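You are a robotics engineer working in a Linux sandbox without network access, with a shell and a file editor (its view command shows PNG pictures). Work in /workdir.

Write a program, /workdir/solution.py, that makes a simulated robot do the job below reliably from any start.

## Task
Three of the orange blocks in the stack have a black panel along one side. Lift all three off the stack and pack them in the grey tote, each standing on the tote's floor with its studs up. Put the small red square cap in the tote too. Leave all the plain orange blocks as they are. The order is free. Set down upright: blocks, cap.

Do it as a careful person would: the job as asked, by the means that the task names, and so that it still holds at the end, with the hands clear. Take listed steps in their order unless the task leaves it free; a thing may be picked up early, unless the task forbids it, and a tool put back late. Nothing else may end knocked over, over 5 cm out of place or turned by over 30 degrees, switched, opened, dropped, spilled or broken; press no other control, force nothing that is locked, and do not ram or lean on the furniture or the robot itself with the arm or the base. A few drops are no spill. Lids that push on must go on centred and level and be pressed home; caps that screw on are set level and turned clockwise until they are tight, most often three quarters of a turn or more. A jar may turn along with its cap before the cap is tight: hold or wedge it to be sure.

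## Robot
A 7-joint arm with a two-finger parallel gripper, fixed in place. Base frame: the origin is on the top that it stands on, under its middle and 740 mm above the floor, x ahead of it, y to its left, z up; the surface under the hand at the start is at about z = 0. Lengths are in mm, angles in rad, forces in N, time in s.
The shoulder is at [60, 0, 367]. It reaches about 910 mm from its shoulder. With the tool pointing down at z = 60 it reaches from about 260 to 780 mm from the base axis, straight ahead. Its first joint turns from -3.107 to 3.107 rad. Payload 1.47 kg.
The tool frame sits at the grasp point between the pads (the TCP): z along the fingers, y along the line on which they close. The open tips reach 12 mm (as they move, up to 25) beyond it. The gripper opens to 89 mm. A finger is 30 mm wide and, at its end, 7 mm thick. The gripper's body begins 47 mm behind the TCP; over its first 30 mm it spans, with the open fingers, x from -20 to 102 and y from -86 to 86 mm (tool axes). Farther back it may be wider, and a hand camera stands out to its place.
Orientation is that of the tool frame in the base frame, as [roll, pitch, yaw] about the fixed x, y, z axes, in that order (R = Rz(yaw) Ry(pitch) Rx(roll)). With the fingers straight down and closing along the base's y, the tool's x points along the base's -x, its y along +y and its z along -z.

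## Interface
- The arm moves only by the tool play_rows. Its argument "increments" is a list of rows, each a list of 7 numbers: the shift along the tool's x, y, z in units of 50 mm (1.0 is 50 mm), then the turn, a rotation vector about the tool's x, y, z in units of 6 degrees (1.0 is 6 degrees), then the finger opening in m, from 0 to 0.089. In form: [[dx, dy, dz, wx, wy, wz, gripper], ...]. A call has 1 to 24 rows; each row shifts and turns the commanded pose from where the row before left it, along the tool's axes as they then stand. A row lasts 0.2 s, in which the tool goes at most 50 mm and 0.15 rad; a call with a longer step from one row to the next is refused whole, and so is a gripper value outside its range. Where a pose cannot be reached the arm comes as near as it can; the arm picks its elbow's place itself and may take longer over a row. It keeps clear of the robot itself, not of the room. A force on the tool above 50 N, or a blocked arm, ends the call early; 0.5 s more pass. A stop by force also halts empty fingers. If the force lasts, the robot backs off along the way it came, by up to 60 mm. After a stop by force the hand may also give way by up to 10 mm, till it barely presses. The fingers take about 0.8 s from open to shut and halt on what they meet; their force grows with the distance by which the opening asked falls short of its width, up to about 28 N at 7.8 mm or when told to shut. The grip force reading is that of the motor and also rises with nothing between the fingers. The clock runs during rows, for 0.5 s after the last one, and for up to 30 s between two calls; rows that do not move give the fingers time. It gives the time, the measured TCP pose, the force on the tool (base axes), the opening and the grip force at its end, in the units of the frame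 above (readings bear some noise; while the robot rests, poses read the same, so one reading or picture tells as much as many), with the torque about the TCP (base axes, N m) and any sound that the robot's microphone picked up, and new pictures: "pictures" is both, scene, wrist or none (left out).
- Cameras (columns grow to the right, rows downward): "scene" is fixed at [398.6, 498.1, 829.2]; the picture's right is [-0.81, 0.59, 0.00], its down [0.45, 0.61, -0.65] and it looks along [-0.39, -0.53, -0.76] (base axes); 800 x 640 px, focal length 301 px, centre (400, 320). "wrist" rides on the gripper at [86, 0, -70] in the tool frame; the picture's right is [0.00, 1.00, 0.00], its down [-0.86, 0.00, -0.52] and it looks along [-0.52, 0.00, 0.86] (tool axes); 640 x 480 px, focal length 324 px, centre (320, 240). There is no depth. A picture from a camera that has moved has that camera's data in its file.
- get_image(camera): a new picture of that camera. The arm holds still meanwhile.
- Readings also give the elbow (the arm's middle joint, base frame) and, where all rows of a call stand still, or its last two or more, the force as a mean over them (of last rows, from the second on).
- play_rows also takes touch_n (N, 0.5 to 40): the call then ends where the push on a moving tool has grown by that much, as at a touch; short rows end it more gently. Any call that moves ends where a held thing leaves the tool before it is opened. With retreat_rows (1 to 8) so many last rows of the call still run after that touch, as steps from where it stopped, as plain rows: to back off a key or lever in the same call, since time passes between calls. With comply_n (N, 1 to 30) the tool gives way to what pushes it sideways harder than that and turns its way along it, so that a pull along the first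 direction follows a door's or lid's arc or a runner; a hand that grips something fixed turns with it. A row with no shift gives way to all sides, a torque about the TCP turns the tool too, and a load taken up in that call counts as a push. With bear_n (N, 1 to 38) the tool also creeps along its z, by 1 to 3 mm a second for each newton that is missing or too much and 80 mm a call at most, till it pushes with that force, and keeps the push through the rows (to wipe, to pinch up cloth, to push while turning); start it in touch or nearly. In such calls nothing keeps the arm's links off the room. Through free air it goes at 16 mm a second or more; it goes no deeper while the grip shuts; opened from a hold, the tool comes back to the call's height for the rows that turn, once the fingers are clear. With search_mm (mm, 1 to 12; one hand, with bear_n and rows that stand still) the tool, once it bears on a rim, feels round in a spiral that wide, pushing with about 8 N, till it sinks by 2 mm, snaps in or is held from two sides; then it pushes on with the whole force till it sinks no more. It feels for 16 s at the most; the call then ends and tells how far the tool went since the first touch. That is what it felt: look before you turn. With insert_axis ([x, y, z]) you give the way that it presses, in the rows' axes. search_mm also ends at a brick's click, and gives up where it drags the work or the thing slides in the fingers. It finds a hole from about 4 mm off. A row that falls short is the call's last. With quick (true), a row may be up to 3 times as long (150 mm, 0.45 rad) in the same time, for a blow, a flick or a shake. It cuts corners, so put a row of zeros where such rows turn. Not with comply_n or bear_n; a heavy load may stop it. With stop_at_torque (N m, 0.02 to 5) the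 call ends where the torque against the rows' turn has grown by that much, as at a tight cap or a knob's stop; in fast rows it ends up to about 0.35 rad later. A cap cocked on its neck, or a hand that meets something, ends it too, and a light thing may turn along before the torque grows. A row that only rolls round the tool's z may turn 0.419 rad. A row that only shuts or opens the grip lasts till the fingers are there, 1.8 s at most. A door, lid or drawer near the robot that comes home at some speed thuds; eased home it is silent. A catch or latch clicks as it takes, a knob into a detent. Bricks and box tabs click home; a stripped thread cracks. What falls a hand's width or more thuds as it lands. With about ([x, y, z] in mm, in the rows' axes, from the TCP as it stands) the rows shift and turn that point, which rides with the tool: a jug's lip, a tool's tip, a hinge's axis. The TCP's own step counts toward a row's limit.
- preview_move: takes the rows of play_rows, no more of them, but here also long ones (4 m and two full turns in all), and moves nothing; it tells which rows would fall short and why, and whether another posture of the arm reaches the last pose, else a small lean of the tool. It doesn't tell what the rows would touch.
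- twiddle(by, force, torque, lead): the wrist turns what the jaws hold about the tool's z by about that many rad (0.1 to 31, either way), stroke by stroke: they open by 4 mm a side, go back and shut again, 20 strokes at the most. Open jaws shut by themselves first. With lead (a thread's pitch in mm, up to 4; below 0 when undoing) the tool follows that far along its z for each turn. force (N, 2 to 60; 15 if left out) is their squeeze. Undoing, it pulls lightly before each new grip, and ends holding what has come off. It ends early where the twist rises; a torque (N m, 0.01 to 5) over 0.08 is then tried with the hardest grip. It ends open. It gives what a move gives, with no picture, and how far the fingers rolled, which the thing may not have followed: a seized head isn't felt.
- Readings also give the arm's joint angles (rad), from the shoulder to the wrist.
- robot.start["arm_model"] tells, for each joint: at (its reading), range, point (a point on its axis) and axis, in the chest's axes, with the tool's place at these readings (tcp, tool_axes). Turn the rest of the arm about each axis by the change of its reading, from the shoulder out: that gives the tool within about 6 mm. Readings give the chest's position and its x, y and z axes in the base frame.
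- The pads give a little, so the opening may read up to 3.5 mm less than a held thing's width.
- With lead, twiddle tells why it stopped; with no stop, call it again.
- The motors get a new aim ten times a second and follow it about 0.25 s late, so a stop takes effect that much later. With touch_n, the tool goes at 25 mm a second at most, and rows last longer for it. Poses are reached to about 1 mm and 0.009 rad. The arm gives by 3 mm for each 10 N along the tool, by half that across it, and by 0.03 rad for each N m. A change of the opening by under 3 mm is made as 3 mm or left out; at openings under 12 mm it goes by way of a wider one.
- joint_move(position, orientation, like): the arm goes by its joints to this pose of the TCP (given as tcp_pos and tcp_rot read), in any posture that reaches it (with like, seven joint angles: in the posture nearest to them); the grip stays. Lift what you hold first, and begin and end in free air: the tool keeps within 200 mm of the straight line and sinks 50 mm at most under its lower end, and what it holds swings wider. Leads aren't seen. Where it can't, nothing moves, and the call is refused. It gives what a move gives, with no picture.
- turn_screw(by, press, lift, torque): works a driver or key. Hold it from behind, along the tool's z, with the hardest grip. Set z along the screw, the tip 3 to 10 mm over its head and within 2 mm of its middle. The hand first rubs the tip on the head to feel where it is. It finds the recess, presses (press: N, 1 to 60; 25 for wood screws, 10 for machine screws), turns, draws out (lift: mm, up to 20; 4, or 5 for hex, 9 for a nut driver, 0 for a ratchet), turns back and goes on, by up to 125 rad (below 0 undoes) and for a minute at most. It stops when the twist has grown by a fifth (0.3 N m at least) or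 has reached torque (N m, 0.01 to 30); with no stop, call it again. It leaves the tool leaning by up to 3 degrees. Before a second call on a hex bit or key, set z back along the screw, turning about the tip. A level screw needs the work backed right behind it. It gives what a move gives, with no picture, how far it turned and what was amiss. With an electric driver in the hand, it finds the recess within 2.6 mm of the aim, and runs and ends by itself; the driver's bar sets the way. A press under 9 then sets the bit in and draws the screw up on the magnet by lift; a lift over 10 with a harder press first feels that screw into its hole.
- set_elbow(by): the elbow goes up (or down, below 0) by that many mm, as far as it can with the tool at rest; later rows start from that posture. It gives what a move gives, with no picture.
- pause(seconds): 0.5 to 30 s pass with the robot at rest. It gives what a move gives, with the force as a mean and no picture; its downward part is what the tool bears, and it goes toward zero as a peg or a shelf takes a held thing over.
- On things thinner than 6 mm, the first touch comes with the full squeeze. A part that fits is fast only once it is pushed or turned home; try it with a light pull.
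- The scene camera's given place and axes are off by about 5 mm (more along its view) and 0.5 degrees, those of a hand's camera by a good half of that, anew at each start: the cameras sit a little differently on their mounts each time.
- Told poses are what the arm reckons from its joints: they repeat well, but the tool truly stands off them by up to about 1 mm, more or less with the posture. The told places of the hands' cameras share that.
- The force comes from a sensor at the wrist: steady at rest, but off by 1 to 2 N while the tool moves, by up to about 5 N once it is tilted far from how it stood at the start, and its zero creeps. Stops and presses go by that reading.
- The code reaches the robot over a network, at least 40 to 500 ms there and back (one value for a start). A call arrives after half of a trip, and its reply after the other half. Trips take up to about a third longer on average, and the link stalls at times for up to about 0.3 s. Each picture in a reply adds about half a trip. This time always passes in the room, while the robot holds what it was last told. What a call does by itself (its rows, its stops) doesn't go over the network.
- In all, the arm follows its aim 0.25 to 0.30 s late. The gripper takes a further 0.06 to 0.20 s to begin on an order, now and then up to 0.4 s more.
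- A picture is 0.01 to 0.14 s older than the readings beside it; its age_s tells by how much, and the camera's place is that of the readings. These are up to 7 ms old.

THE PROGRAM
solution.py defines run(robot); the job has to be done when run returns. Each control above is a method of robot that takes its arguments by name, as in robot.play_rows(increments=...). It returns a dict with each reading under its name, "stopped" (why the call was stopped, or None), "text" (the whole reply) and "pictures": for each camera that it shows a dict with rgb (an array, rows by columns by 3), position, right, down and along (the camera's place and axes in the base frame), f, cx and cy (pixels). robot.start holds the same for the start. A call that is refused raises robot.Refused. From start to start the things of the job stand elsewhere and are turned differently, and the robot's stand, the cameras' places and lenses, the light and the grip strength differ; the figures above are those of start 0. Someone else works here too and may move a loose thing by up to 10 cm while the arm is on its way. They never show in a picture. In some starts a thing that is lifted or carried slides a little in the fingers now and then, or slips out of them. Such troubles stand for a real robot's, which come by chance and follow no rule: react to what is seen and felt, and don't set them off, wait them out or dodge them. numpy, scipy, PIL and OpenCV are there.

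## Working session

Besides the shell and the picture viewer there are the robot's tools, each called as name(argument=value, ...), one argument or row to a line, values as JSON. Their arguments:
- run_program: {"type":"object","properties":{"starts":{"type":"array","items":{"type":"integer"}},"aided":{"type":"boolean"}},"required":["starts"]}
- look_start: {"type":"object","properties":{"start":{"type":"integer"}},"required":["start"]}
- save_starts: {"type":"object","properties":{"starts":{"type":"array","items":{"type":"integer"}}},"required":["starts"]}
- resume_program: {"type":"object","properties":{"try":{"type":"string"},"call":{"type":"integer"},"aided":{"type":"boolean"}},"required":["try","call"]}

Start 0 reads:
clock: 0.0
tcp_pos: [425.3, -283.4, 434.5]
tcp_rot: [-3.141, 0.0, -3.14]
wrist_force: [0.0, 0.0, 0.0]
wrist_torque: [0.0, 0.0, 0.0]
finger_gap: 88.8
finger_force: 0.2
joint angles: [-0.707, -0.058, 0.047, 1.796, 0.002, 1.403, 2.478]
elbow: [89.0, -21.0, 663.0]
chest position: [-0.2, 0.1, 366.9]
chest axes: [[1.0, -0.0002, 0.0], [0.0002, 1.0, 0.0], [0.0, 0.0, 1.0]]
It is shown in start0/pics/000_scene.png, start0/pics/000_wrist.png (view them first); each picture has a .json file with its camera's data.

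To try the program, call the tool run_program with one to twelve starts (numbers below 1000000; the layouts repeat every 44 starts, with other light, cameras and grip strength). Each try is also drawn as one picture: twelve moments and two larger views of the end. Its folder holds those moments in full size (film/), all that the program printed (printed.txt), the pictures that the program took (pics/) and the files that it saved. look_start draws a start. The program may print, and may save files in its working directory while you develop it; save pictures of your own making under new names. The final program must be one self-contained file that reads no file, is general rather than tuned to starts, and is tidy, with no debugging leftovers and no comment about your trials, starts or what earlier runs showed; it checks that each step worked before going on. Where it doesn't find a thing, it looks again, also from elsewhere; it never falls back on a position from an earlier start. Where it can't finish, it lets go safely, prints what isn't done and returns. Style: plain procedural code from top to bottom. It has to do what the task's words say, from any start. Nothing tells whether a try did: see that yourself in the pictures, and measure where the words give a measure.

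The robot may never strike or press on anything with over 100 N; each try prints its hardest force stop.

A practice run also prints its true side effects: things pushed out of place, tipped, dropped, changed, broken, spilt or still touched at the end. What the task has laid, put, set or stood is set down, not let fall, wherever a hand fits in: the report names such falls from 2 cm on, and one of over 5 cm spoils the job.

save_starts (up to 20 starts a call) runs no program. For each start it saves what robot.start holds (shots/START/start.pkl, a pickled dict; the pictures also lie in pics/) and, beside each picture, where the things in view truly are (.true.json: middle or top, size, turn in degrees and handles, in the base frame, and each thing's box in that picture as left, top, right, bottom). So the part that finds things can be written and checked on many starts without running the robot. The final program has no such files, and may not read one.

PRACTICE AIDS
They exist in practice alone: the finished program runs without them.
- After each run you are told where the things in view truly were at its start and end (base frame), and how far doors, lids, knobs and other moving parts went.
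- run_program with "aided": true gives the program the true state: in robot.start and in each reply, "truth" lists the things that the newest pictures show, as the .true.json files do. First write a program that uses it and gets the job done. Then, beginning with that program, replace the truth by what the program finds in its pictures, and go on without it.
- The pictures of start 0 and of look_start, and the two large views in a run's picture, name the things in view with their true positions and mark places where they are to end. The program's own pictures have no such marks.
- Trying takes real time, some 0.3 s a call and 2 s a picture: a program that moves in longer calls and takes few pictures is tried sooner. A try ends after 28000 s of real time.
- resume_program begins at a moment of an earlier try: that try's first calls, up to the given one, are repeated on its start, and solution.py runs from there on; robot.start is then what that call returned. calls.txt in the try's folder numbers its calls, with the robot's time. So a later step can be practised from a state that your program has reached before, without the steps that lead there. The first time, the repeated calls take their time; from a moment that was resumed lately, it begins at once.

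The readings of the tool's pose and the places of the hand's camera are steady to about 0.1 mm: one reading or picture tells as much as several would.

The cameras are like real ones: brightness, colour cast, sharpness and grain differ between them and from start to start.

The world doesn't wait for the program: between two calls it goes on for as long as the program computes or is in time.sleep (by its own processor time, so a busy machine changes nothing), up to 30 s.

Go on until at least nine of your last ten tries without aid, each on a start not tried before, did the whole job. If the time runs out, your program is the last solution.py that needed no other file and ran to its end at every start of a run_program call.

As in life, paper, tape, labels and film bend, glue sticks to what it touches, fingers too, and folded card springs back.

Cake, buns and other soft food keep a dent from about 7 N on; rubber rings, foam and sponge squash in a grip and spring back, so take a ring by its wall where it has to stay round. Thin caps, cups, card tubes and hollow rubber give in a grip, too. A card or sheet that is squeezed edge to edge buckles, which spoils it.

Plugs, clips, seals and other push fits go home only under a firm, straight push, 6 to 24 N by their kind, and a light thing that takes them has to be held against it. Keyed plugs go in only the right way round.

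```bash
cd /workdir; ls -laR . | head -50; cat start0/pics/*.json; nproc; free -g; python3 -c "import cv2, scipy, numpy; print(cv2.__version__, scipy.__version__, numpy.__version__)"
```

```text
.:
total 16
drwxr-xr-x  4 agent agent 4096 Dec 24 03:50 .
drwxr-xr-x 22 root  root  4096 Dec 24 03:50 ..
drwxr-xr-x  2 agent agent 4096 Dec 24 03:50 pics
drwxr-xr-x  3 agent agent 4096 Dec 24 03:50 start0

./pics:
total 8
drwxr-xr-x 2 agent agent 4096 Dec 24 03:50 .
drwxr-xr-x 4 agent agent 4096 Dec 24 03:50 ..

./start0:
total 12
drwxr-xr-x 3 agent agent 4096 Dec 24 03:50 .
drwxr-xr-x 4 agent agent 4096 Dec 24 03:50 ..
drwxr-xr-x 2 agent agent 4096 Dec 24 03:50 pics

./start0/pics:
total 1128
drwxr-xr-x 2 agent agent   4096 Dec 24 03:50 .
drwxr-xr-x 3 agent agent   4096 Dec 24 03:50 ..
-rw-r--r-- 1 agent agent    195 Jan  1  1970 000_scene.json
-rw-r--r-- 1 agent agent 690065 Jan  1  1970 000_scene.png
-rw-r--r-- 1 agent agent    193 Jan  1  1970 000_wrist.json
-rw-r--r-- 1 agent agent 442889 Jan  1  1970 000_wrist.png
{"position": [398.6, 498.1, 829.2], "right": [-0.8051, 0.5932, 0.0], "down": [0.4486, 0.6088, -0.6543], "along": [-0.3881, -0.5268, -0.7562], "f": 300.7, "cx": 400.0, "cy": 320.0, "age_s": 0.072}{"position": [338.4, -282.7, 504.6], "right": [0.0003, 1.0, 0.0009], "down": [0.8557, -0.0007, 0.5175], "along": [0.5175, 0.0006, -0.8557], "f": 323.8, "cx": 320.0, "cy": 240.0, "age_s": 0.086}2
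               total        used        free      shared  buff/cache   available
Mem:               3           0           3           0           0           3
Swap:              0           0           0
4.12.0 1.16.1 2.3.5
```

View /workdir/start0/pics/000_scene.png

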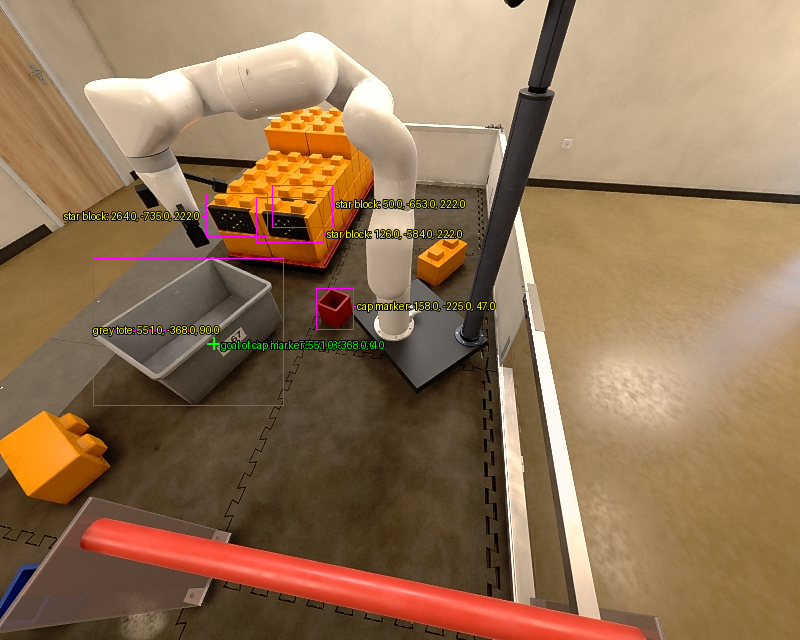

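View /workdir/start0/pics/000_wrist.png

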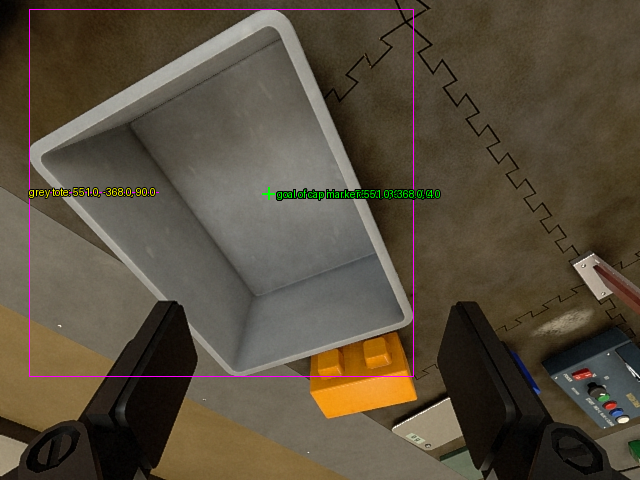

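save_starts(
  starts=[0,1,2,3,4,5,6,7,8,9,10,11,12,13,14,15,16,17,18,19],
)

```text
shots/0: start.pkl, pics/000_scene.true.json, pics/000_wrist.true.json
shots/1: start.pkl, pics/000_scene.true.json, pics/000_wrist.true.json
shots/2: start.pkl, pics/000_scene.true.json, pics/000_wrist.true.json
shots/3: start.pkl, pics/000_scene.true.json, pics/000_wrist.true.json
shots/4: start.pkl, pics/000_scene.true.json, pics/000_wrist.true.json
shots/5: start.pkl, pics/000_scene.true.json, pics/000_wrist.true.json
shots/6: start.pkl, pics/000_scene.true.json, pics/000_wrist.true.json
shots/7: start.pkl, pics/000_scene.true.json, pics/000_wrist.true.json
shots/8: start.pkl, pics/000_scene.true.json, pics/000_wrist.true.json
shots/9: start.pkl, pics/000_scene.true.json, pics/000_wrist.true.json
shots/10: start.pkl, pics/000_scene.true.json, pics/000_wrist.true.json
shots/11: start.pkl, pics/000_scene.true.json, pics/000_wrist.true.json
shots/12: start.pkl, pics/000_scene.true.json, pics/000_wrist.true.json
shots/13: start.pkl, pics/000_scene.true.json, pics/000_wrist.true.json
shots/14: start.pkl, pics/000_scene.true.json, pics/000_wrist.true.json
shots/15: start.pkl, pics/000_scene.true.json, pics/000_wrist.true.json
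shots/16: start.pkl, pics/000_scene.true.json, pics/000_wrist.true.json
shots/17: start.pkl, pics/000_scene.true.json, pics/000_wrist.true.json
shots/18: start.pkl, pics/000_scene.true.json, pics/000_wrist.true.json
shots/19: start.pkl, pics/000_scene.true.json, pics/000_wrist.true.json
```

```bash
cd /workdir; ls shots/0/pics; cat shots/0/pics/000_scene.true.json; echo; cat shots/0/pics/000_wrist.true.json; python3 -c "
import pickle
d=pickle.load(open('shots/0/start.pkl','rb'))
for k,v in d.items():
    if k!='pictures': print(k,v)
print({k:{a:(b if a!='rgb' else b.shape) for a,b in v.items()} for k,v in d['pictures'].items()})
"
```

```text
000_scene.json
000_scene.png
000_scene.true.json
000_wrist.json
000_wrist.png
000_wrist.true.json
{"time_s": 0.0, "things": [{"name": "star block", "centre": [264.0, -735.0, 222.0], "size": [101.0, 203.0, 127.0], "yaw": 42.0, "tilt": 0, "foot_top_z": [159.0, 286.0], "box": [206, 193, 267, 236]}, {"name": "crate", "top": [551.0, -368.0, 4.0], "size": [365.0, 265.0], "yaw": -155.0}, {"name": "star block", "centre": [126.0, -584.0, 222.0], "size": [101.0, 203.0, 127.0], "yaw": 42.0, "tilt": 0, "foot_top_z": [159.0, 286.0], "box": [256, 197, 323, 242]}, {"name": "star block", "centre": [50.0, -653.0, 222.0], "size": [101.0, 203.0, 127.0], "yaw": 42.0, "tilt": 0, "foot_top_z": [159.0, 286.0], "box": [272, 185, 332, 227]}, {"name": "cap marker", "centre": [158.0, -225.0, 47.0], "size": [86.0, 86.0, 94.0], "yaw": -153.0, "tilt": 0, "foot_top_z": [0.0, 94.0], "box": [316, 288, 353, 329]}, {"name": "grey tote", "centre": [551.0, -368.0, 90.0], "size": [400.0, 300.0, 180.0], "yaw": -155.0, "tilt": 0, "foot_top_z": [0.0, 180.0], "box": [93, 258, 283, 405]}]}
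{"time_s": 0.0, "things": [{"name": "star block", "centre": [264.0, -735.0, 222.0], "size": [101.0, 203.0, 127.0], "yaw": 42.0, "tilt": 0, "foot_top_z": [159.0, 286.0]}, {"name": "crate", "top": [551.0, -368.0, 4.0], "size": [365.0, 265.0], "yaw": -155.0}, {"name": "star block", "centre": [126.0, -584.0, 222.0], "size": [101.0, 203.0, 127.0], "yaw": 42.0, "tilt": 0, "foot_top_z": [159.0, 286.0]}, {"name": "star block", "centre": [50.0, -653.0, 222.0], "size": [101.0, 203.0, 127.0], "yaw": 42.0, "tilt": 0, "foot_top_z": [159.0, 286.0]}, {"name": "cap marker", "centre": [158.0, -225.0, 47.0], "size": [86.0, 86.0, 94.0], "yaw": -153.0, "tilt": 0, "foot_top_z": [0.0, 94.0]}, {"name": "grey tote", "centre": [551.0, -368.0, 90.0], "size": [400.0, 300.0, 180.0], "yaw": -155.0, "tilt": 0, "foot_top_z": [0.0, 180.0], "box": [29, 9, 413, 376]}]}stopped None
text clock: 0.0
tcp_pos: [425.3, -283.4, 434.5]
tcp_rot: [-3.141, 0.0, -3.14]
wrist_force: [0.0, 0.0, 0.0]
wrist_torque: [0.0, 0.0, 0.0]
finger_gap: 88.8
finger_force: 0.2
joint angles: [-0.707, -0.058, 0.047, 1.796, 0.002, 1.403, 2.478]
elbow: [89.0, -21.0, 663.0]
chest position: [-0.2, 0.1, 366.9]
chest axes: [[1.0, -0.0002, 0.0], [0.0002, 1.0, 0.0], [0.0, 0.0, 1.0]]
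clock 0.0
tcp_pos [425.3, -283.4, 434.5]
tcp_rot [-3.141, 0.0, -3.14]
wrist_force [0.0, 0.0, 0.0]
wrist_torque [0.0, 0.0, 0.0]
finger_gap 88.8
finger_force 0.2
joint angles [-0.707, -0.058, 0.047, 1.796, 0.002, 1.403, 2.478]
elbow [89.0, -21.0, 663.0]
chest position [-0.2, 0.1, 366.9]
chest axes [[1.0, -0.0002, 0.0], [0.0002, 1.0, 0.0], [0.0, 0.0, 1.0]]
arm_model {'at': [-0.70738, -0.05672, 0.04643, 1.79612, 0.00244, 1.40272, 2.47837], 'range': [[-3.05433, 3.05433], [-2.02458, 2.05949], [-3.05433, 3.05433], [-0.05236, 3.15905], [-3.05433, 3.05433], [-1.65806, 3.10669], [-3.05433, 3.05433]], 'point': [[60.0, 0.0, 0.0], [60.0, 0.0, 0.0], [47.4, 10.8, 292.6], [88.7, -21.4, 295.5], [365.5, -236.6, 314.5], [365.5, -236.6, 314.5], [425.5, -283.3, 217.4]], 'axis': [[0.0, 0.0, 1.0], [0.6499, 0.76, 0.0], [-0.0431, 0.0369, 0.9984], [0.614, 0.7893, -0.0026], [0.7778, -0.6057, -0.1678], [0.6143, 0.789, -0.0002], [-0.0006, 0.0002, -1.0]], 'slides': [False, False, False, False, False, False, False], 'tcp': [425.4, -283.3, 67.6], 'tool_axes': [[-1.0, -0.0018, 0.0006], [-0.0018, 1.0, 0.0002], [-0.0006, 0.0002, -1.0]]}
{'scene': {'position': array([398.6, 498.1, 829.2]), 'right': array([-0.8051,  0.5932,  0.    ]), 'down': array([ 0.4486,  0.6088, -0.6543]), 'along': array([-0.3881, -0.5268, -0.7562]), 'f': 300.7, 'cx': 400.0, 'cy': 320.0, 'age_s': 0.072, 'rgb': (640, 800, 3)}, 'wrist': {'position': array([ 338.4, -282.7,  504.6]), 'right': array([3.e-04, 1.e+00, 9.e-04]), 'down': array([ 8.557e-01, -7.000e-04,  5.175e-01]), 'along': array([ 5.175e-01,  6.000e-04, -8.557e-01]), 'f': 323.8, 'cx': 320.0, 'cy': 240.0, 'age_s': 0.086, 'rgb': (480, 640, 3)}}
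```

save_starts(
  starts=[20,21,22,23,24,25,26,27,28,29,30,31],
)

```text
shots/20: start.pkl, pics/000_scene.true.json, pics/000_wrist.true.json
shots/21: start.pkl, pics/000_scene.true.json, pics/000_wrist.true.json
shots/22: start.pkl, pics/000_scene.true.json, pics/000_wrist.true.json
shots/23: start.pkl, pics/000_scene.true.json, pics/000_wrist.true.json
shots/24: start.pkl, pics/000_scene.true.json, pics/000_wrist.true.json
shots/25: start.pkl, pics/000_scene.true.json, pics/000_wrist.true.json
shots/26: start.pkl, pics/000_scene.true.json, pics/000_wrist.true.json
shots/27: start.pkl, pics/000_scene.true.json, pics/000_wrist.true.json
shots/28: start.pkl, pics/000_scene.true.json, pics/000_wrist.true.json
shots/29: start.pkl, pics/000_scene.true.json, pics/000_wrist.true.json
shots/30: start.pkl, pics/000_scene.true.json, pics/000_wrist.true.json
shots/31: start.pkl, pics/000_scene.true.json, pics/000_wrist.true.json
```

```bash
cd /workdir; python3 -c "
import pickle,json,numpy as np
for s in range(32):
    d=pickle.load(open(f'shots/{s}/start.pkl','rb'))
    t=json.load(open(f'shots/{s}/pics/000_scene.true.json'))['things']
    p=d['pictures']['scene']
    print(s,d['tcp_pos'],d['tcp_rot'],d['chest position'],d['chest axes'][0],p['position'],p['along'],p['f'],d['pictures']['wrist']['f'])
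    for x in t:
        if x['name']=='crate': continue
        print('    ',x['name'],x['centre'],x['size'],x['yaw'],x['tilt'],round(np.hypot(x['centre'][0]-60,x['centre'][1])))
"
python3 -c "
from PIL import Image
for k in range(4):
    W=Image.new('RGB',(1600,1280))
    for i in range(4):
        W.paste(Image.open(f'/workdir/shots/{k*4+i}/pics/000_scene.png'),((i%2)*800,(i//2)*640))
    W.save(f'/tmp/m{k}.png')
"
```

```text
0 [425.3, -283.4, 434.5] [-3.141, 0.0, -3.14] [-0.2, 0.1, 366.9] [1.0, -0.0002, 0.0] [398.6 498.1 829.2] [-0.3881 -0.5268 -0.7562] 300.7 323.8
     star block [264.0, -735.0, 222.0] [101.0, 203.0, 127.0] 42.0 0 763
     star block [126.0, -584.0, 222.0] [101.0, 203.0, 127.0] 42.0 0 588
     star block [50.0, -653.0, 222.0] [101.0, 203.0, 127.0] 42.0 0 653
     cap marker [158.0, -225.0, 47.0] [86.0, 86.0, 94.0] -153.0 0 245
     grey tote [551.0, -368.0, 90.0] [400.0, 300.0, 180.0] -155.0 0 614
1 [425.1, 5.3, 447.8] [3.141, 0.0, -3.14] [0.1, 0.0, 367.1] [1.0, 0.0004, 0.0] [220.1 647.2 669.7] [ 0.0179 -0.8011 -0.5983] 380.7 323.8
     star block [807.0, -333.0, 222.0] [101.0, 203.0, 127.0] 87.0 0 818
     star block [602.0, -323.0, 222.0] [101.0, 203.0, 127.0] 87.0 0 631
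     star block [598.0, -426.0, 222.0] [101.0, 203.0, 127.0] 87.0 0 686
     cap marker [282.0, -188.0, 47.0] [86.0, 86.0, 94.0] 155.0 0 291
     grey tote [610.0, 112.0, 90.0] [400.0, 300.0, 180.0] -147.0 0 561
2 [446.4, 8.7, 451.4] [-3.141, 0.0, -3.14] [0.1, 0.1, 366.9] [1.0, 0.0004, 0.0] [  52.1 -498.   669.7] [ 0.5827  0.5462 -0.6017] 358.7 323.8
     star block [707.0, -333.0, 222.0] [101.0, 203.0, 127.0] 87.0 0 728
     star block [502.0, -323.0, 222.0] [101.0, 203.0, 127.0] 87.0 0 547
     star block [498.0, -426.0, 222.0] [101.0, 203.0, 127.0] 87.0 0 611
     cap marker [284.0, -138.0, 47.0] [86.0, 86.0, 94.0] -122.0 0 263
     grey tote [347.0, 181.0, 90.0] [400.0, 300.0, 180.0] -92.0 0 339
3 [456.9, -133.2, 403.7] [-3.142, -0.002, -3.139] [-0.0, -0.1, 367.1] [1.0, 0.0004, 0.0] [ 51.7 497.8 669.7] [ 0.4762 -0.6348 -0.6085] 415.6 323.8
     star block [707.0, -333.0, 222.0] [101.0, 203.0, 127.0] 87.0 0 728
     star block [502.0, -323.0, 222.0] [101.0, 203.0, 127.0] 87.0 0 547
     star block [498.0, -426.0, 222.0] [101.0, 203.0, 127.0] 87.0 0 611
     cap marker [235.0, -150.0, 47.0] [86.0, 86.0, 94.0] 180.0 0 230
     block [503.0, -323.0, 121.0] [101.0, 203.0, 127.0] 87.0 0 548
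     block [498.0, -426.0, 121.0] [101.0, 203.0, 127.0] 87.0 0 611
     block [707.0, -332.0, 121.0] [101.0, 203.0, 127.0] 87.0 0 727
     block [703.0, -436.0, 222.0] [101.0, 203.0, 127.0] 87.0 0 777
     block [493.0, -529.0, 222.0] [101.0, 203.0, 127.0] 87.0 0 684
4 [49.6, -464.7, 389.7] [-3.141, 0.0, -3.14] [-0.0, -0.1, 367.0] [1.0, 0.0004, 0.0] [ 220.3 -648.7  828.5] [ 0.0694  0.3448 -0.9361] 342.3 323.8
     star block [657.0, -583.0, 222.0] [101.0, 203.0, 127.0] 87.0 0 834
     star block [452.0, -573.0, 222.0] [101.0, 203.0, 127.0] 87.0 0 694
     star block [448.0, -676.0, 222.0] [101.0, 203.0, 127.0] 87.0 0 779
     cap marker [1.0, -354.0, 47.0] [86.0, 86.0, 94.0] 8.0 0 359
     block [-137.0, -624.0, 64.0] [101.0, 203.0, 127.0] 148.0 0 654
5 [449.3, -39.1, 398.3] [-3.139, 0.002, -3.141] [0.1, 0.3, 366.9] [1.0, 0.0004, 0.0] [221.  647.8 669.2] [ 0.2907 -0.6176 -0.7308] 328.2 323.8
     star block [807.0, -333.0, 222.0] [101.0, 203.0, 127.0] 87.0 0 818
     star block [602.0, -323.0, 222.0] [101.0, 203.0, 127.0] 87.0 0 631
     star block [598.0, -426.0, 222.0] [101.0, 203.0, 127.0] 87.0 0 686
     cap marker [278.0, -35.0, 47.0] [86.0, 86.0, 94.0] -59.0 0 221
     block [603.0, -323.0, 121.0] [101.0, 203.0, 127.0] 87.0 0 632
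6 [213.1, 397.3, 378.9] [3.141, 0.0, -3.142] [-0.1, 0.0, 367.0] [1.0, 0.0, 0.0] [399.6 499.9 751.5] [-0.1167 -0.041  -0.9923] 356.8 323.8
     star block [144.0, 583.0, 222.0] [101.0, 203.0, 127.0] -93.0 0 589
     star block [348.0, 573.0, 222.0] [101.0, 203.0, 127.0] -93.0 0 641
     star block [353.0, 676.0, 222.0] [101.0, 203.0, 127.0] -93.0 0 737
     cap marker [779.0, 375.0, 47.0] [86.0, 86.0, 94.0] 149.0 0 811
     block [143.0, 583.0, 121.0] [101.0, 203.0, 127.0] -93.0 0 589
     block [147.0, 686.0, 222.0] [101.0, 203.0, 127.0] -93.0 0 691
     block [348.0, 573.0, 121.0] [101.0, 203.0, 127.0] -93.0 0 641
     block [152.0, 789.0, 222.0] [101.0, 203.0, 127.0] -93.0 0 794
     block [357.0, 779.0, 222.0] [101.0, 203.0, 127.0] -93.0 0 834
7 [379.7, -70.6, 476.7] [3.14, 0.002, -3.141] [-0.1, -0.1, 366.9] [1.0, -0.0004, 0.0] [399.5 647.9 752.3] [-0.1415 -0.6034 -0.7848] 282.3 323.8
     star block [683.0, 456.0, 222.0] [101.0, 203.0, 127.0] 177.0 0 772
     star block [673.0, 252.0, 222.0] [101.0, 203.0, 127.0] 177.0 0 663
     star block [776.0, 247.0, 222.0] [101.0, 203.0, 127.0] 177.0 0 757
     cap marker [473.0, -283.0, 47.0] [86.0, 86.0, 94.0] -80.0 0 501
8 [342.7, 120.3, 412.0] [-3.142, 0.0, -3.14] [0.1, 0.0, 367.1] [1.0, 0.0004, 0.0] [399.8 647.4 752.6] [-0.0779 -0.7405 -0.6675] 331.4 323.8
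     star block [807.0, -333.0, 222.0] [101.0, 203.0, 127.0] 87.0 0 818
     star block [602.0, -323.0, 222.0] [101.0, 203.0, 127.0] 87.0 0 631
     star block [598.0, -426.0, 222.0] [101.0, 203.0, 127.0] 87.0 0 686
     cap marker [251.0, -89.0, 47.0] [86.0, 86.0, 94.0] 105.0 0 211
     grey tote [586.0, 216.0, 90.0] [400.0, 300.0, 180.0] -1.0 0 569
9 [430.5, -170.0, 386.8] [3.141, 0.0, -3.141] [-0.1, -0.0, 367.0] [1.0, 0.0004, 0.0] [399.6 497.7 829.1] [-0.1133 -0.6276 -0.7702] 370.0 323.8
     star block [807.0, -333.0, 222.0] [101.0, 203.0, 127.0] 87.0 0 818
     star block [602.0, -323.0, 222.0] [101.0, 203.0, 127.0] 87.0 0 631
     star block [598.0, -426.0, 222.0] [101.0, 203.0, 127.0] 87.0 0 686
     cap marker [277.0, -367.0, 47.0] [86.0, 86.0, 94.0] -143.0 0 426
     block [603.0, -323.0, 121.0] [101.0, 203.0, 127.0] 87.0 0 632
     block [598.0, -426.0, 121.0] [101.0, 203.0, 127.0] 87.0 0 686
     block [593.0, -529.0, 222.0] [101.0, 203.0, 127.0] 87.0 0 751
10 [293.6, 306.8, 472.5] [-3.141, 0.0, -3.142] [-0.0, 0.0, 366.8] [1.0, 0.0, 0.0] [399.6 648.3 751.9] [-0.113  -0.4701 -0.8754] 301.3 323.8
     star block [594.0, 123.0, 222.0] [101.0, 203.0, 127.0] 132.0 0 548
     star block [442.0, -15.0, 222.0] [101.0, 203.0, 127.0] 132.0 0 382
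     star block [512.0, -91.0, 222.0] [101.0, 203.0, 127.0] 132.0 0 461
     cap marker [211.0, -293.0, 47.0] [86.0, 86.0, 94.0] 138.0 0 330
     grey tote [245.0, 432.0, 90.0] [400.0, 300.0, 180.0] 179.0 0 470
11 [429.9, -36.9, 413.8] [-3.138, 0.002, -3.14] [0.1, 0.1, 367.0] [1.0, 0.0, 0.0] [ 220.7 -497.9  829.1] [ 0.1876  0.5925 -0.7834] 329.6 323.8
     star block [806.0, -19.0, 222.0] [101.0, 203.0, 127.0] 132.0 0 746
     star block [654.0, -156.0, 222.0] [101.0, 203.0, 127.0] 132.0 0 614
     star block [724.0, -232.0, 222.0] [101.0, 203.0, 127.0] 132.0 0 703
     cap marker [242.0, -320.0, 47.0] [86.0, 86.0, 94.0] -100.0 0 368
     block [654.0, -156.0, 121.0] [101.0, 203.0, 127.0] 132.0 0 614
     grey tote [399.0, 242.0, 90.0] [400.0, 300.0, 180.0] -158.0 0 417
12 [351.6, -301.1, 405.5] [3.142, 0.0, -3.142] [0.0, 0.0, 367.1] [1.0, 0.0004, 0.0] [399.7 497.6 829.1] [-0.0994 -0.6501 -0.7533] 313.9 323.8
     star block [707.0, -333.0, 222.0] [101.0, 203.0, 127.0] 87.0 0 728
     star block [502.0, -323.0, 222.0] [101.0, 203.0, 127.0] 87.0 0 547
     star block [498.0, -426.0, 222.0] [101.0, 203.0, 127.0] 87.0 0 611
     cap marker [257.0, -290.0, 47.0] [86.0, 86.0, 94.0] 97.0 0 351
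     block [493.0, -529.0, 222.0] [101.0, 203.0, 127.0] 87.0 0 684
     block [503.0, -323.0, 121.0] [101.0, 203.0, 127.0] 87.0 0 548
     block [498.0, -426.0, 121.0] [101.0, 203.0, 127.0] 87.0 0 611
     block [492.0, -529.0, 121.0] [101.0, 203.0, 127.0] 87.0 0 683
     block [488.0, -632.0, 222.0] [101.0, 203.0, 127.0] 87.0 0 763
     block [703.0, -436.0, 222.0] [101.0, 203.0, 127.0] 87.0 0 777
13 [379.6, 96.4, 470.8] [-3.141, 0.0, 3.141] [-0.1, -0.1, 367.1] [1.0, 0.0004, 0.0] [ 51.6 647.3 593.3] [ 0.4382 -0.7537 -0.4898] 322.5 323.8
     star block [807.0, -333.0, 222.0] [101.0, 203.0, 127.0] 87.0 0 818
     star block [602.0, -323.0, 222.0] [101.0, 203.0, 127.0] 87.0 0 631
     star block [598.0, -426.0, 222.0] [101.0, 203.0, 127.0] 87.0 0 686
     cap marker [234.0, -418.0, 47.0] [86.0, 86.0, 94.0] 171.0 0 453
     grey tote [542.0, 118.0, 90.0] [400.0, 300.0, 180.0] 12.0 0 496
14 [345.8, 167.0, 388.3] [3.141, 0.0, 3.141] [-0.1, -0.0, 366.8] [1.0, -0.0002, 0.0] [ 50.6 499.  828.5] [ 0.1824 -0.2732 -0.9445] 331.5 323.8
     star block [144.0, 583.0, 222.0] [101.0, 203.0, 127.0] -93.0 0 589
     star block [348.0, 573.0, 222.0] [101.0, 203.0, 127.0] -93.0 0 641
     star block [353.0, 676.0, 222.0] [101.0, 203.0, 127.0] -93.0 0 737
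     cap marker [833.0, 272.0, 47.0] [86.0, 86.0, 94.0] 12.0 0 819
     grey tote [452.0, 123.0, 90.0] [400.0, 300.0, 180.0] -21.0 0 411
15 [298.5, 116.9, 479.6] [-3.142, 0.002, 3.141] [-0.0, -0.2, 367.1] [1.0, 0.0, 0.0] [ 52.3 499.9 829. ] [ 0.6301 -0.0105 -0.7764] 293.3 323.8
     star block [735.0, 264.0, 222.0] [101.0, 203.0, 127.0] 132.0 0 725
     star block [584.0, 127.0, 222.0] [101.0, 203.0, 127.0] 132.0 0 539
     star block [653.0, 50.0, 222.0] [101.0, 203.0, 127.0] 132.0 0 595
     cap marker [293.0, 60.0, 47.0] [86.0, 86.0, 94.0] -156.0 0 241
16 [443.6, -193.0, 444.5] [-3.14, 0.0, -3.14] [-0.2, -0.1, 367.0] [1.0, 0.0004, 0.0] [219.7 497.8 752.2] [-0.0812 -0.6075 -0.7902] 315.1 323.8
     star block [707.0, -333.0, 222.0] [101.0, 203.0, 127.0] 87.0 0 728
     star block [502.0, -323.0, 222.0] [101.0, 203.0, 127.0] 87.0 0 547
     star block [498.0, -426.0, 222.0] [101.0, 203.0, 127.0] 87.0 0 611
     cap marker [276.0, -127.0, 47.0] [86.0, 86.0, 94.0] 93.0 0 251
     block [503.0, -323.0, 121.0] [101.0, 203.0, 127.0] 87.0 0 548
     block [498.0, -426.0, 121.0] [101.0, 203.0, 127.0] 87.0 0 611
     block [493.0, -529.0, 222.0] [101.0, 203.0, 127.0] 87.0 0 684
     block [703.0, -436.0, 222.0] [101.0, 203.0, 127.0] 87.0 0 777
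     block [707.0, -332.0, 121.0] [101.0, 203.0, 127.0] 87.0 0 727
17 [29.2, 371.2, 485.5] [-3.138, -0.002, 3.138] [0.1, 0.3, 367.0] [1.0, -0.0004, 0.0] [220.4 648.2 752. ] [ 0.1171 -0.5039 -0.8558] 356.3 323.8
     star block [633.0, 606.0, 222.0] [101.0, 203.0, 127.0] 177.0 0 834
     star block [623.0, 402.0, 222.0] [101.0, 203.0, 127.0] 177.0 0 692
     star block [726.0, 397.0, 222.0] [101.0, 203.0, 127.0] 177.0 0 775
     cap marker [320.0, -65.0, 47.0] [86.0, 86.0, 94.0] -72.0 0 268
     grey tote [96.0, 430.0, 90.0] [400.0, 300.0, 180.0] 93.0 0 432
18 [379.5, 96.3, 422.8] [3.141, 0.0, 3.14] [-0.2, -0.0, 367.0] [1.0, -0.0002, 0.0] [ 400.3 -647.2  592.9] [ 0.0963  0.8026 -0.5887] 343.8 323.8
     star block [94.0, 533.0, 222.0] [101.0, 203.0, 127.0] -93.0 0 534
     star block [298.0, 523.0, 222.0] [101.0, 203.0, 127.0] -93.0 0 575
     star block [303.0, 626.0, 222.0] [101.0, 203.0, 127.0] -93.0 0 672
     cap marker [749.0, 303.0, 47.0] [86.0, 86.0, 94.0] -14.0 0 753
     grey tote [425.0, -161.0, 90.0] [400.0, 300.0, 180.0] -36.0 0 399
19 [240.5, -381.7, 395.7] [-3.141, 0.0, -3.142] [-0.0, 0.2, 367.0] [1.0, 0.0, 0.0] [398.9 498.4 828.9] [-0.2913 -0.4503 -0.844 ] 309.7 323.8
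     star block [806.0, -333.0, 222.0] [101.0, 203.0, 127.0] 87.0 0 817
     star block [602.0, -323.0, 222.0] [101.0, 203.0, 127.0] 87.0 0 631
     star block [597.0, -426.0, 222.0] [101.0, 203.0, 127.0] 87.0 0 685
     cap marker [273.0, -330.0, 47.0] [86.0, 86.0, 94.0] 70.0 0 393
     block [13.0, -374.0, 64.0] [101.0, 203.0, 127.0] 148.0 0 377
     block [593.0, -529.0, 222.0] [101.0, 203.0, 127.0] 87.0 0 751
20 [463.4, 264.4, 470.0] [-3.142, 0.0, -3.142] [-0.0, -0.0, 367.1] [1.0, -0.0002, 0.0] [ 219.4 -497.7  829.2] [-0.1842  0.6611 -0.7274] 347.3 323.8
     star block [144.0, 533.0, 222.0] [101.0, 203.0, 127.0] -93.0 0 540
     star block [348.0, 523.0, 222.0] [101.0, 203.0, 127.0] -93.0 0 597
     star block [353.0, 626.0, 222.0] [101.0, 203.0, 127.0] -93.0 0 691
     cap marker [670.0, 420.0, 47.0] [86.0, 86.0, 94.0] -130.0 0 741
     grey tote [484.0, 70.0, 90.0] [400.0, 300.0, 180.0] 140.0 0 430
21 [350.4, -302.2, 438.1] [-3.141, 0.0, -3.141] [-0.1, -0.0, 367.1] [1.0, 0.0004, 0.0] [398.4 648.  829.3] [-0.4447 -0.5481 -0.7084] 296.6 323.8
     star block [707.0, -333.0, 222.0] [101.0, 203.0, 127.0] 87.0 0 728
     star block [502.0, -323.0, 222.0] [101.0, 203.0, 127.0] 87.0 0 547
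     star block [498.0, -426.0, 222.0] [101.0, 203.0, 127.0] 87.0 0 611
     cap marker [73.0, -368.0, 47.0] [86.0, 86.0, 94.0] -175.0 0 368
     block [493.0, -529.0, 222.0] [101.0, 203.0, 127.0] 87.0 0 684
     block [503.0, -323.0, 121.0] [101.0, 203.0, 127.0] 87.0 0 548
     block [498.0, -426.0, 121.0] [101.0, 203.0, 127.0] 87.0 0 611
     block [492.0, -529.0, 121.0] [101.0, 203.0, 127.0] 87.0 0 683
     block [488.0, -632.0, 222.0] [101.0, 203.0, 127.0] 87.0 0 763
     block [703.0, -436.0, 222.0] [101.0, 203.0, 127.0] 87.0 0 777
22 [359.5, 289.6, 465.9] [-3.142, 0.0, 3.141] [-0.2, -0.1, 367.2] [1.0, 0.0, 0.0] [399.5 648.6 828.6] [-0.1173 -0.4024 -0.9079] 315.1 323.8
     star block [735.0, 264.0, 222.0] [101.0, 203.0, 127.0] 132.0 0 725
     star block [584.0, 127.0, 222.0] [101.0, 203.0, 127.0] 132.0 0 539
     star block [653.0, 50.0, 222.0] [101.0, 203.0, 127.0] 132.0 0 595
     cap marker [284.0, 68.0, 47.0] [86.0, 86.0, 94.0] -56.0 0 234
     block [584.0, 127.0, 121.0] [101.0, 203.0, 127.0] 132.0 0 539
23 [431.9, -164.1, 481.3] [3.142, 0.0, -3.141] [0.1, -0.1, 367.1] [1.0, 0.0, 0.0] [220.4 648.2 828.9] [ 0.1002 -0.5256 -0.8448] 268.1 323.8
     star block [735.0, 264.0, 222.0] [101.0, 203.0, 127.0] 132.0 0 725
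     star block [584.0, 127.0, 222.0] [101.0, 203.0, 127.0] 132.0 0 539
     star block [653.0, 50.0, 222.0] [101.0, 203.0, 127.0] 132.0 0 595
     cap marker [339.0, -39.0, 47.0] [86.0, 86.0, 94.0] 148.0 0 282
     block [723.0, -26.0, 222.0] [101.0, 203.0, 127.0] 132.0 0 664
24 [313.8, -253.6, 453.8] [-3.14, 0.0, -3.142] [-0.2, 0.2, 367.2] [1.0, 0.0004, 0.0] [220.8 647.5 829.6] [ 0.234  -0.7266 -0.646 ] 399.2 323.8
     star block [807.0, -333.0, 222.0] [101.0, 203.0, 127.0] 87.0 0 818
     star block [602.0, -323.0, 222.0] [101.0, 203.0, 127.0] 87.0 0 631
     star block [598.0, -426.0, 222.0] [101.0, 203.0, 127.0] 87.0 0 686
     cap marker [217.0, -414.0, 47.0] [86.0, 86.0, 94.0] -60.0 0 443
25 [363.1, -287.0, 454.9] [-3.141, 0.0, -3.14] [-0.1, 0.1, 367.0] [1.0, 0.0004, 0.0] [399.2 647.3 669.6] [-0.2196 -0.7565 -0.616 ] 357.2 323.8
     star block [807.0, -333.0, 222.0] [101.0, 203.0, 127.0] 87.0 0 818
     star block [602.0, -323.0, 222.0] [101.0, 203.0, 127.0] 87.0 0 631
     star block [598.0, -426.0, 222.0] [101.0, 203.0, 127.0] 87.0 0 686
     cap marker [280.0, -390.0, 47.0] [86.0, 86.0, 94.0] -38.0 0 448
     block [593.0, -529.0, 222.0] [101.0, 203.0, 127.0] 87.0 0 751
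     block [603.0, -323.0, 121.0] [101.0, 203.0, 127.0] 87.0 0 632
     block [598.0, -426.0, 121.0] [101.0, 203.0, 127.0] 87.0 0 686
26 [439.3, 303.5, 390.8] [-3.141, 0.0, 3.141] [0.1, 0.1, 367.2] [1.0, -0.0002, 0.0] [ 51.4 499.4 751.8] [ 0.373  -0.156  -0.9146] 304.2 323.8
     star block [144.0, 583.0, 222.0] [101.0, 203.0, 127.0] -93.0 0 589
     star block [348.0, 573.0, 222.0] [101.0, 203.0, 127.0] -93.0 0 641
     star block [353.0, 676.0, 222.0] [101.0, 203.0, 127.0] -93.0 0 737
     cap marker [539.0, 309.0, 47.0] [86.0, 86.0, 94.0] -111.0 0 570
     block [348.0, 573.0, 121.0] [101.0, 203.0, 127.0] -93.0 0 641
     grey tote [425.0, 38.0, 90.0] [400.0, 300.0, 180.0] 13.0 0 367
27 [300.7, -354.3, 419.6] [-3.14, 0.002, -3.141] [-0.1, -0.1, 367.0] [1.0, 0.0, 0.0] [401.1 497.8 829.2] [ 0.2992 -0.6124 -0.7318] 357.9 323.8
     star block [806.0, -333.0, 222.0] [101.0, 203.0, 127.0] 87.0 0 817
     star block [602.0, -323.0, 222.0] [101.0, 203.0, 127.0] 87.0 0 631
     star block [597.0, -426.0, 222.0] [101.0, 203.0, 127.0] 87.0 0 685
     cap marker [297.0, -331.0, 47.0] [86.0, 86.0, 94.0] 30.0 0 407
     block [593.0, -529.0, 222.0] [101.0, 203.0, 127.0] 87.0 0 751
     block [602.0, -323.0, 121.0] [101.0, 203.0, 127.0] 87.0 0 631
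     block [597.0, -427.0, 121.0] [101.0, 203.0, 127.0] 87.0 0 686
     block [587.0, -632.0, 222.0] [101.0, 203.0, 127.0] 87.0 0 823
28 [186.4, 322.3, 451.9] [-3.141, 0.0, -3.142] [0.0, -0.0, 367.0] [1.0, -0.0002, 0.0] [ 400.8 -497.4  752.9] [ 0.2429  0.745  -0.6213] 400.4 323.8
     star block [144.0, 583.0, 222.0] [101.0, 203.0, 127.0] -93.0 0 589
     star block [348.0, 573.0, 222.0] [101.0, 203.0, 127.0] -93.0 0 641
     star block [353.0, 676.0, 222.0] [101.0, 203.0, 127.0] -93.0 0 737
     cap marker [605.0, 521.0, 47.0] [86.0, 86.0, 94.0] -91.0 0 754
     block [143.0, 583.0, 121.0] [101.0, 203.0, 127.0] -93.0 0 589
     block [147.0, 686.0, 222.0] [101.0, 203.0, 127.0] -93.0 0 691
     block [348.0, 573.0, 121.0] [101.0, 203.0, 127.0] -93.0 0 641
29 [133.4, 502.1, 383.6] [3.14, 0.0, -3.142] [-0.0, 0.1, 367.1] [1.0, -0.0002, 0.0] [399.3 499.7 751.6] [-0.1999 -0.0845 -0.9762] 348.7 323.8
     star block [144.0, 583.0, 222.0] [101.0, 203.0, 127.0] -93.0 0 589
     star block [348.0, 573.0, 222.0] [101.0, 203.0, 127.0] -93.0 0 641
     star block [353.0, 676.0, 222.0] [101.0, 203.0, 127.0] -93.0 0 737
     cap marker [696.0, 330.0, 47.0] [86.0, 86.0, 94.0] -125.0 0 717
     block [147.0, 686.0, 222.0] [101.0, 203.0, 127.0] -93.0 0 691
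     block [143.0, 583.0, 121.0] [101.0, 203.0, 127.0] -93.0 0 589
     block [152.0, 789.0, 222.0] [101.0, 203.0, 127.0] -93.0 0 794
     block [348.0, 573.0, 121.0] [101.0, 203.0, 127.0] -93.0 0 641
     block [357.0, 779.0, 222.0] [101.0, 203.0, 127.0] -93.0 0 834
     block [158.0, 892.0, 222.0] [101.0, 203.0, 127.0] -93.0 0 897
30 [456.2, 188.1, 392.4] [-3.142, -0.002, 3.14] [0.2, 0.1, 367.1] [1.0, 0.0004, 0.0] [ 52.1 498.9 829.1] [ 0.5985 -0.2894 -0.747 ] 319.5 323.8
     star block [807.0, -333.0, 222.0] [101.0, 203.0, 127.0] 87.0 0 818
     star block [602.0, -323.0, 222.0] [101.0, 203.0, 127.0] 87.0 0 631
     star block [598.0, -426.0, 222.0] [101.0, 203.0, 127.0] 87.0 0 686
     cap marker [282.0, -23.0, 47.0] [86.0, 86.0, 94.0] 107.0 0 223
     grey tote [626.0, 148.0, 90.0] [400.0, 300.0, 180.0] 28.0 0 585
31 [210.3, 291.5, 387.9] [3.14, 0.0, 3.14] [0.0, -0.0, 366.9] [1.0, -0.0002, 0.0] [ 50.8 499.3 828.5] [ 0.2407 -0.2046 -0.9488] 373.4 323.8
     star block [144.0, 583.0, 222.0] [101.0, 203.0, 127.0] -93.0 0 589
     star block [348.0, 573.0, 222.0] [101.0, 203.0, 127.0] -93.0 0 641
     star block [353.0, 676.0, 222.0] [101.0, 203.0, 127.0] -93.0 0 737
     cap marker [758.0, 266.0, 47.0] [86.0, 86.0, 94.0] -179.0 0 747
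     block [143.0, 583.0, 121.0] [101.0, 203.0, 127.0] -93.0 0 589
     block [348.0, 573.0, 121.0] [101.0, 203.0, 127.0] -93.0 0 641
     block [147.0, 686.0, 222.0] [101.0, 203.0, 127.0] -93.0 0 691
```

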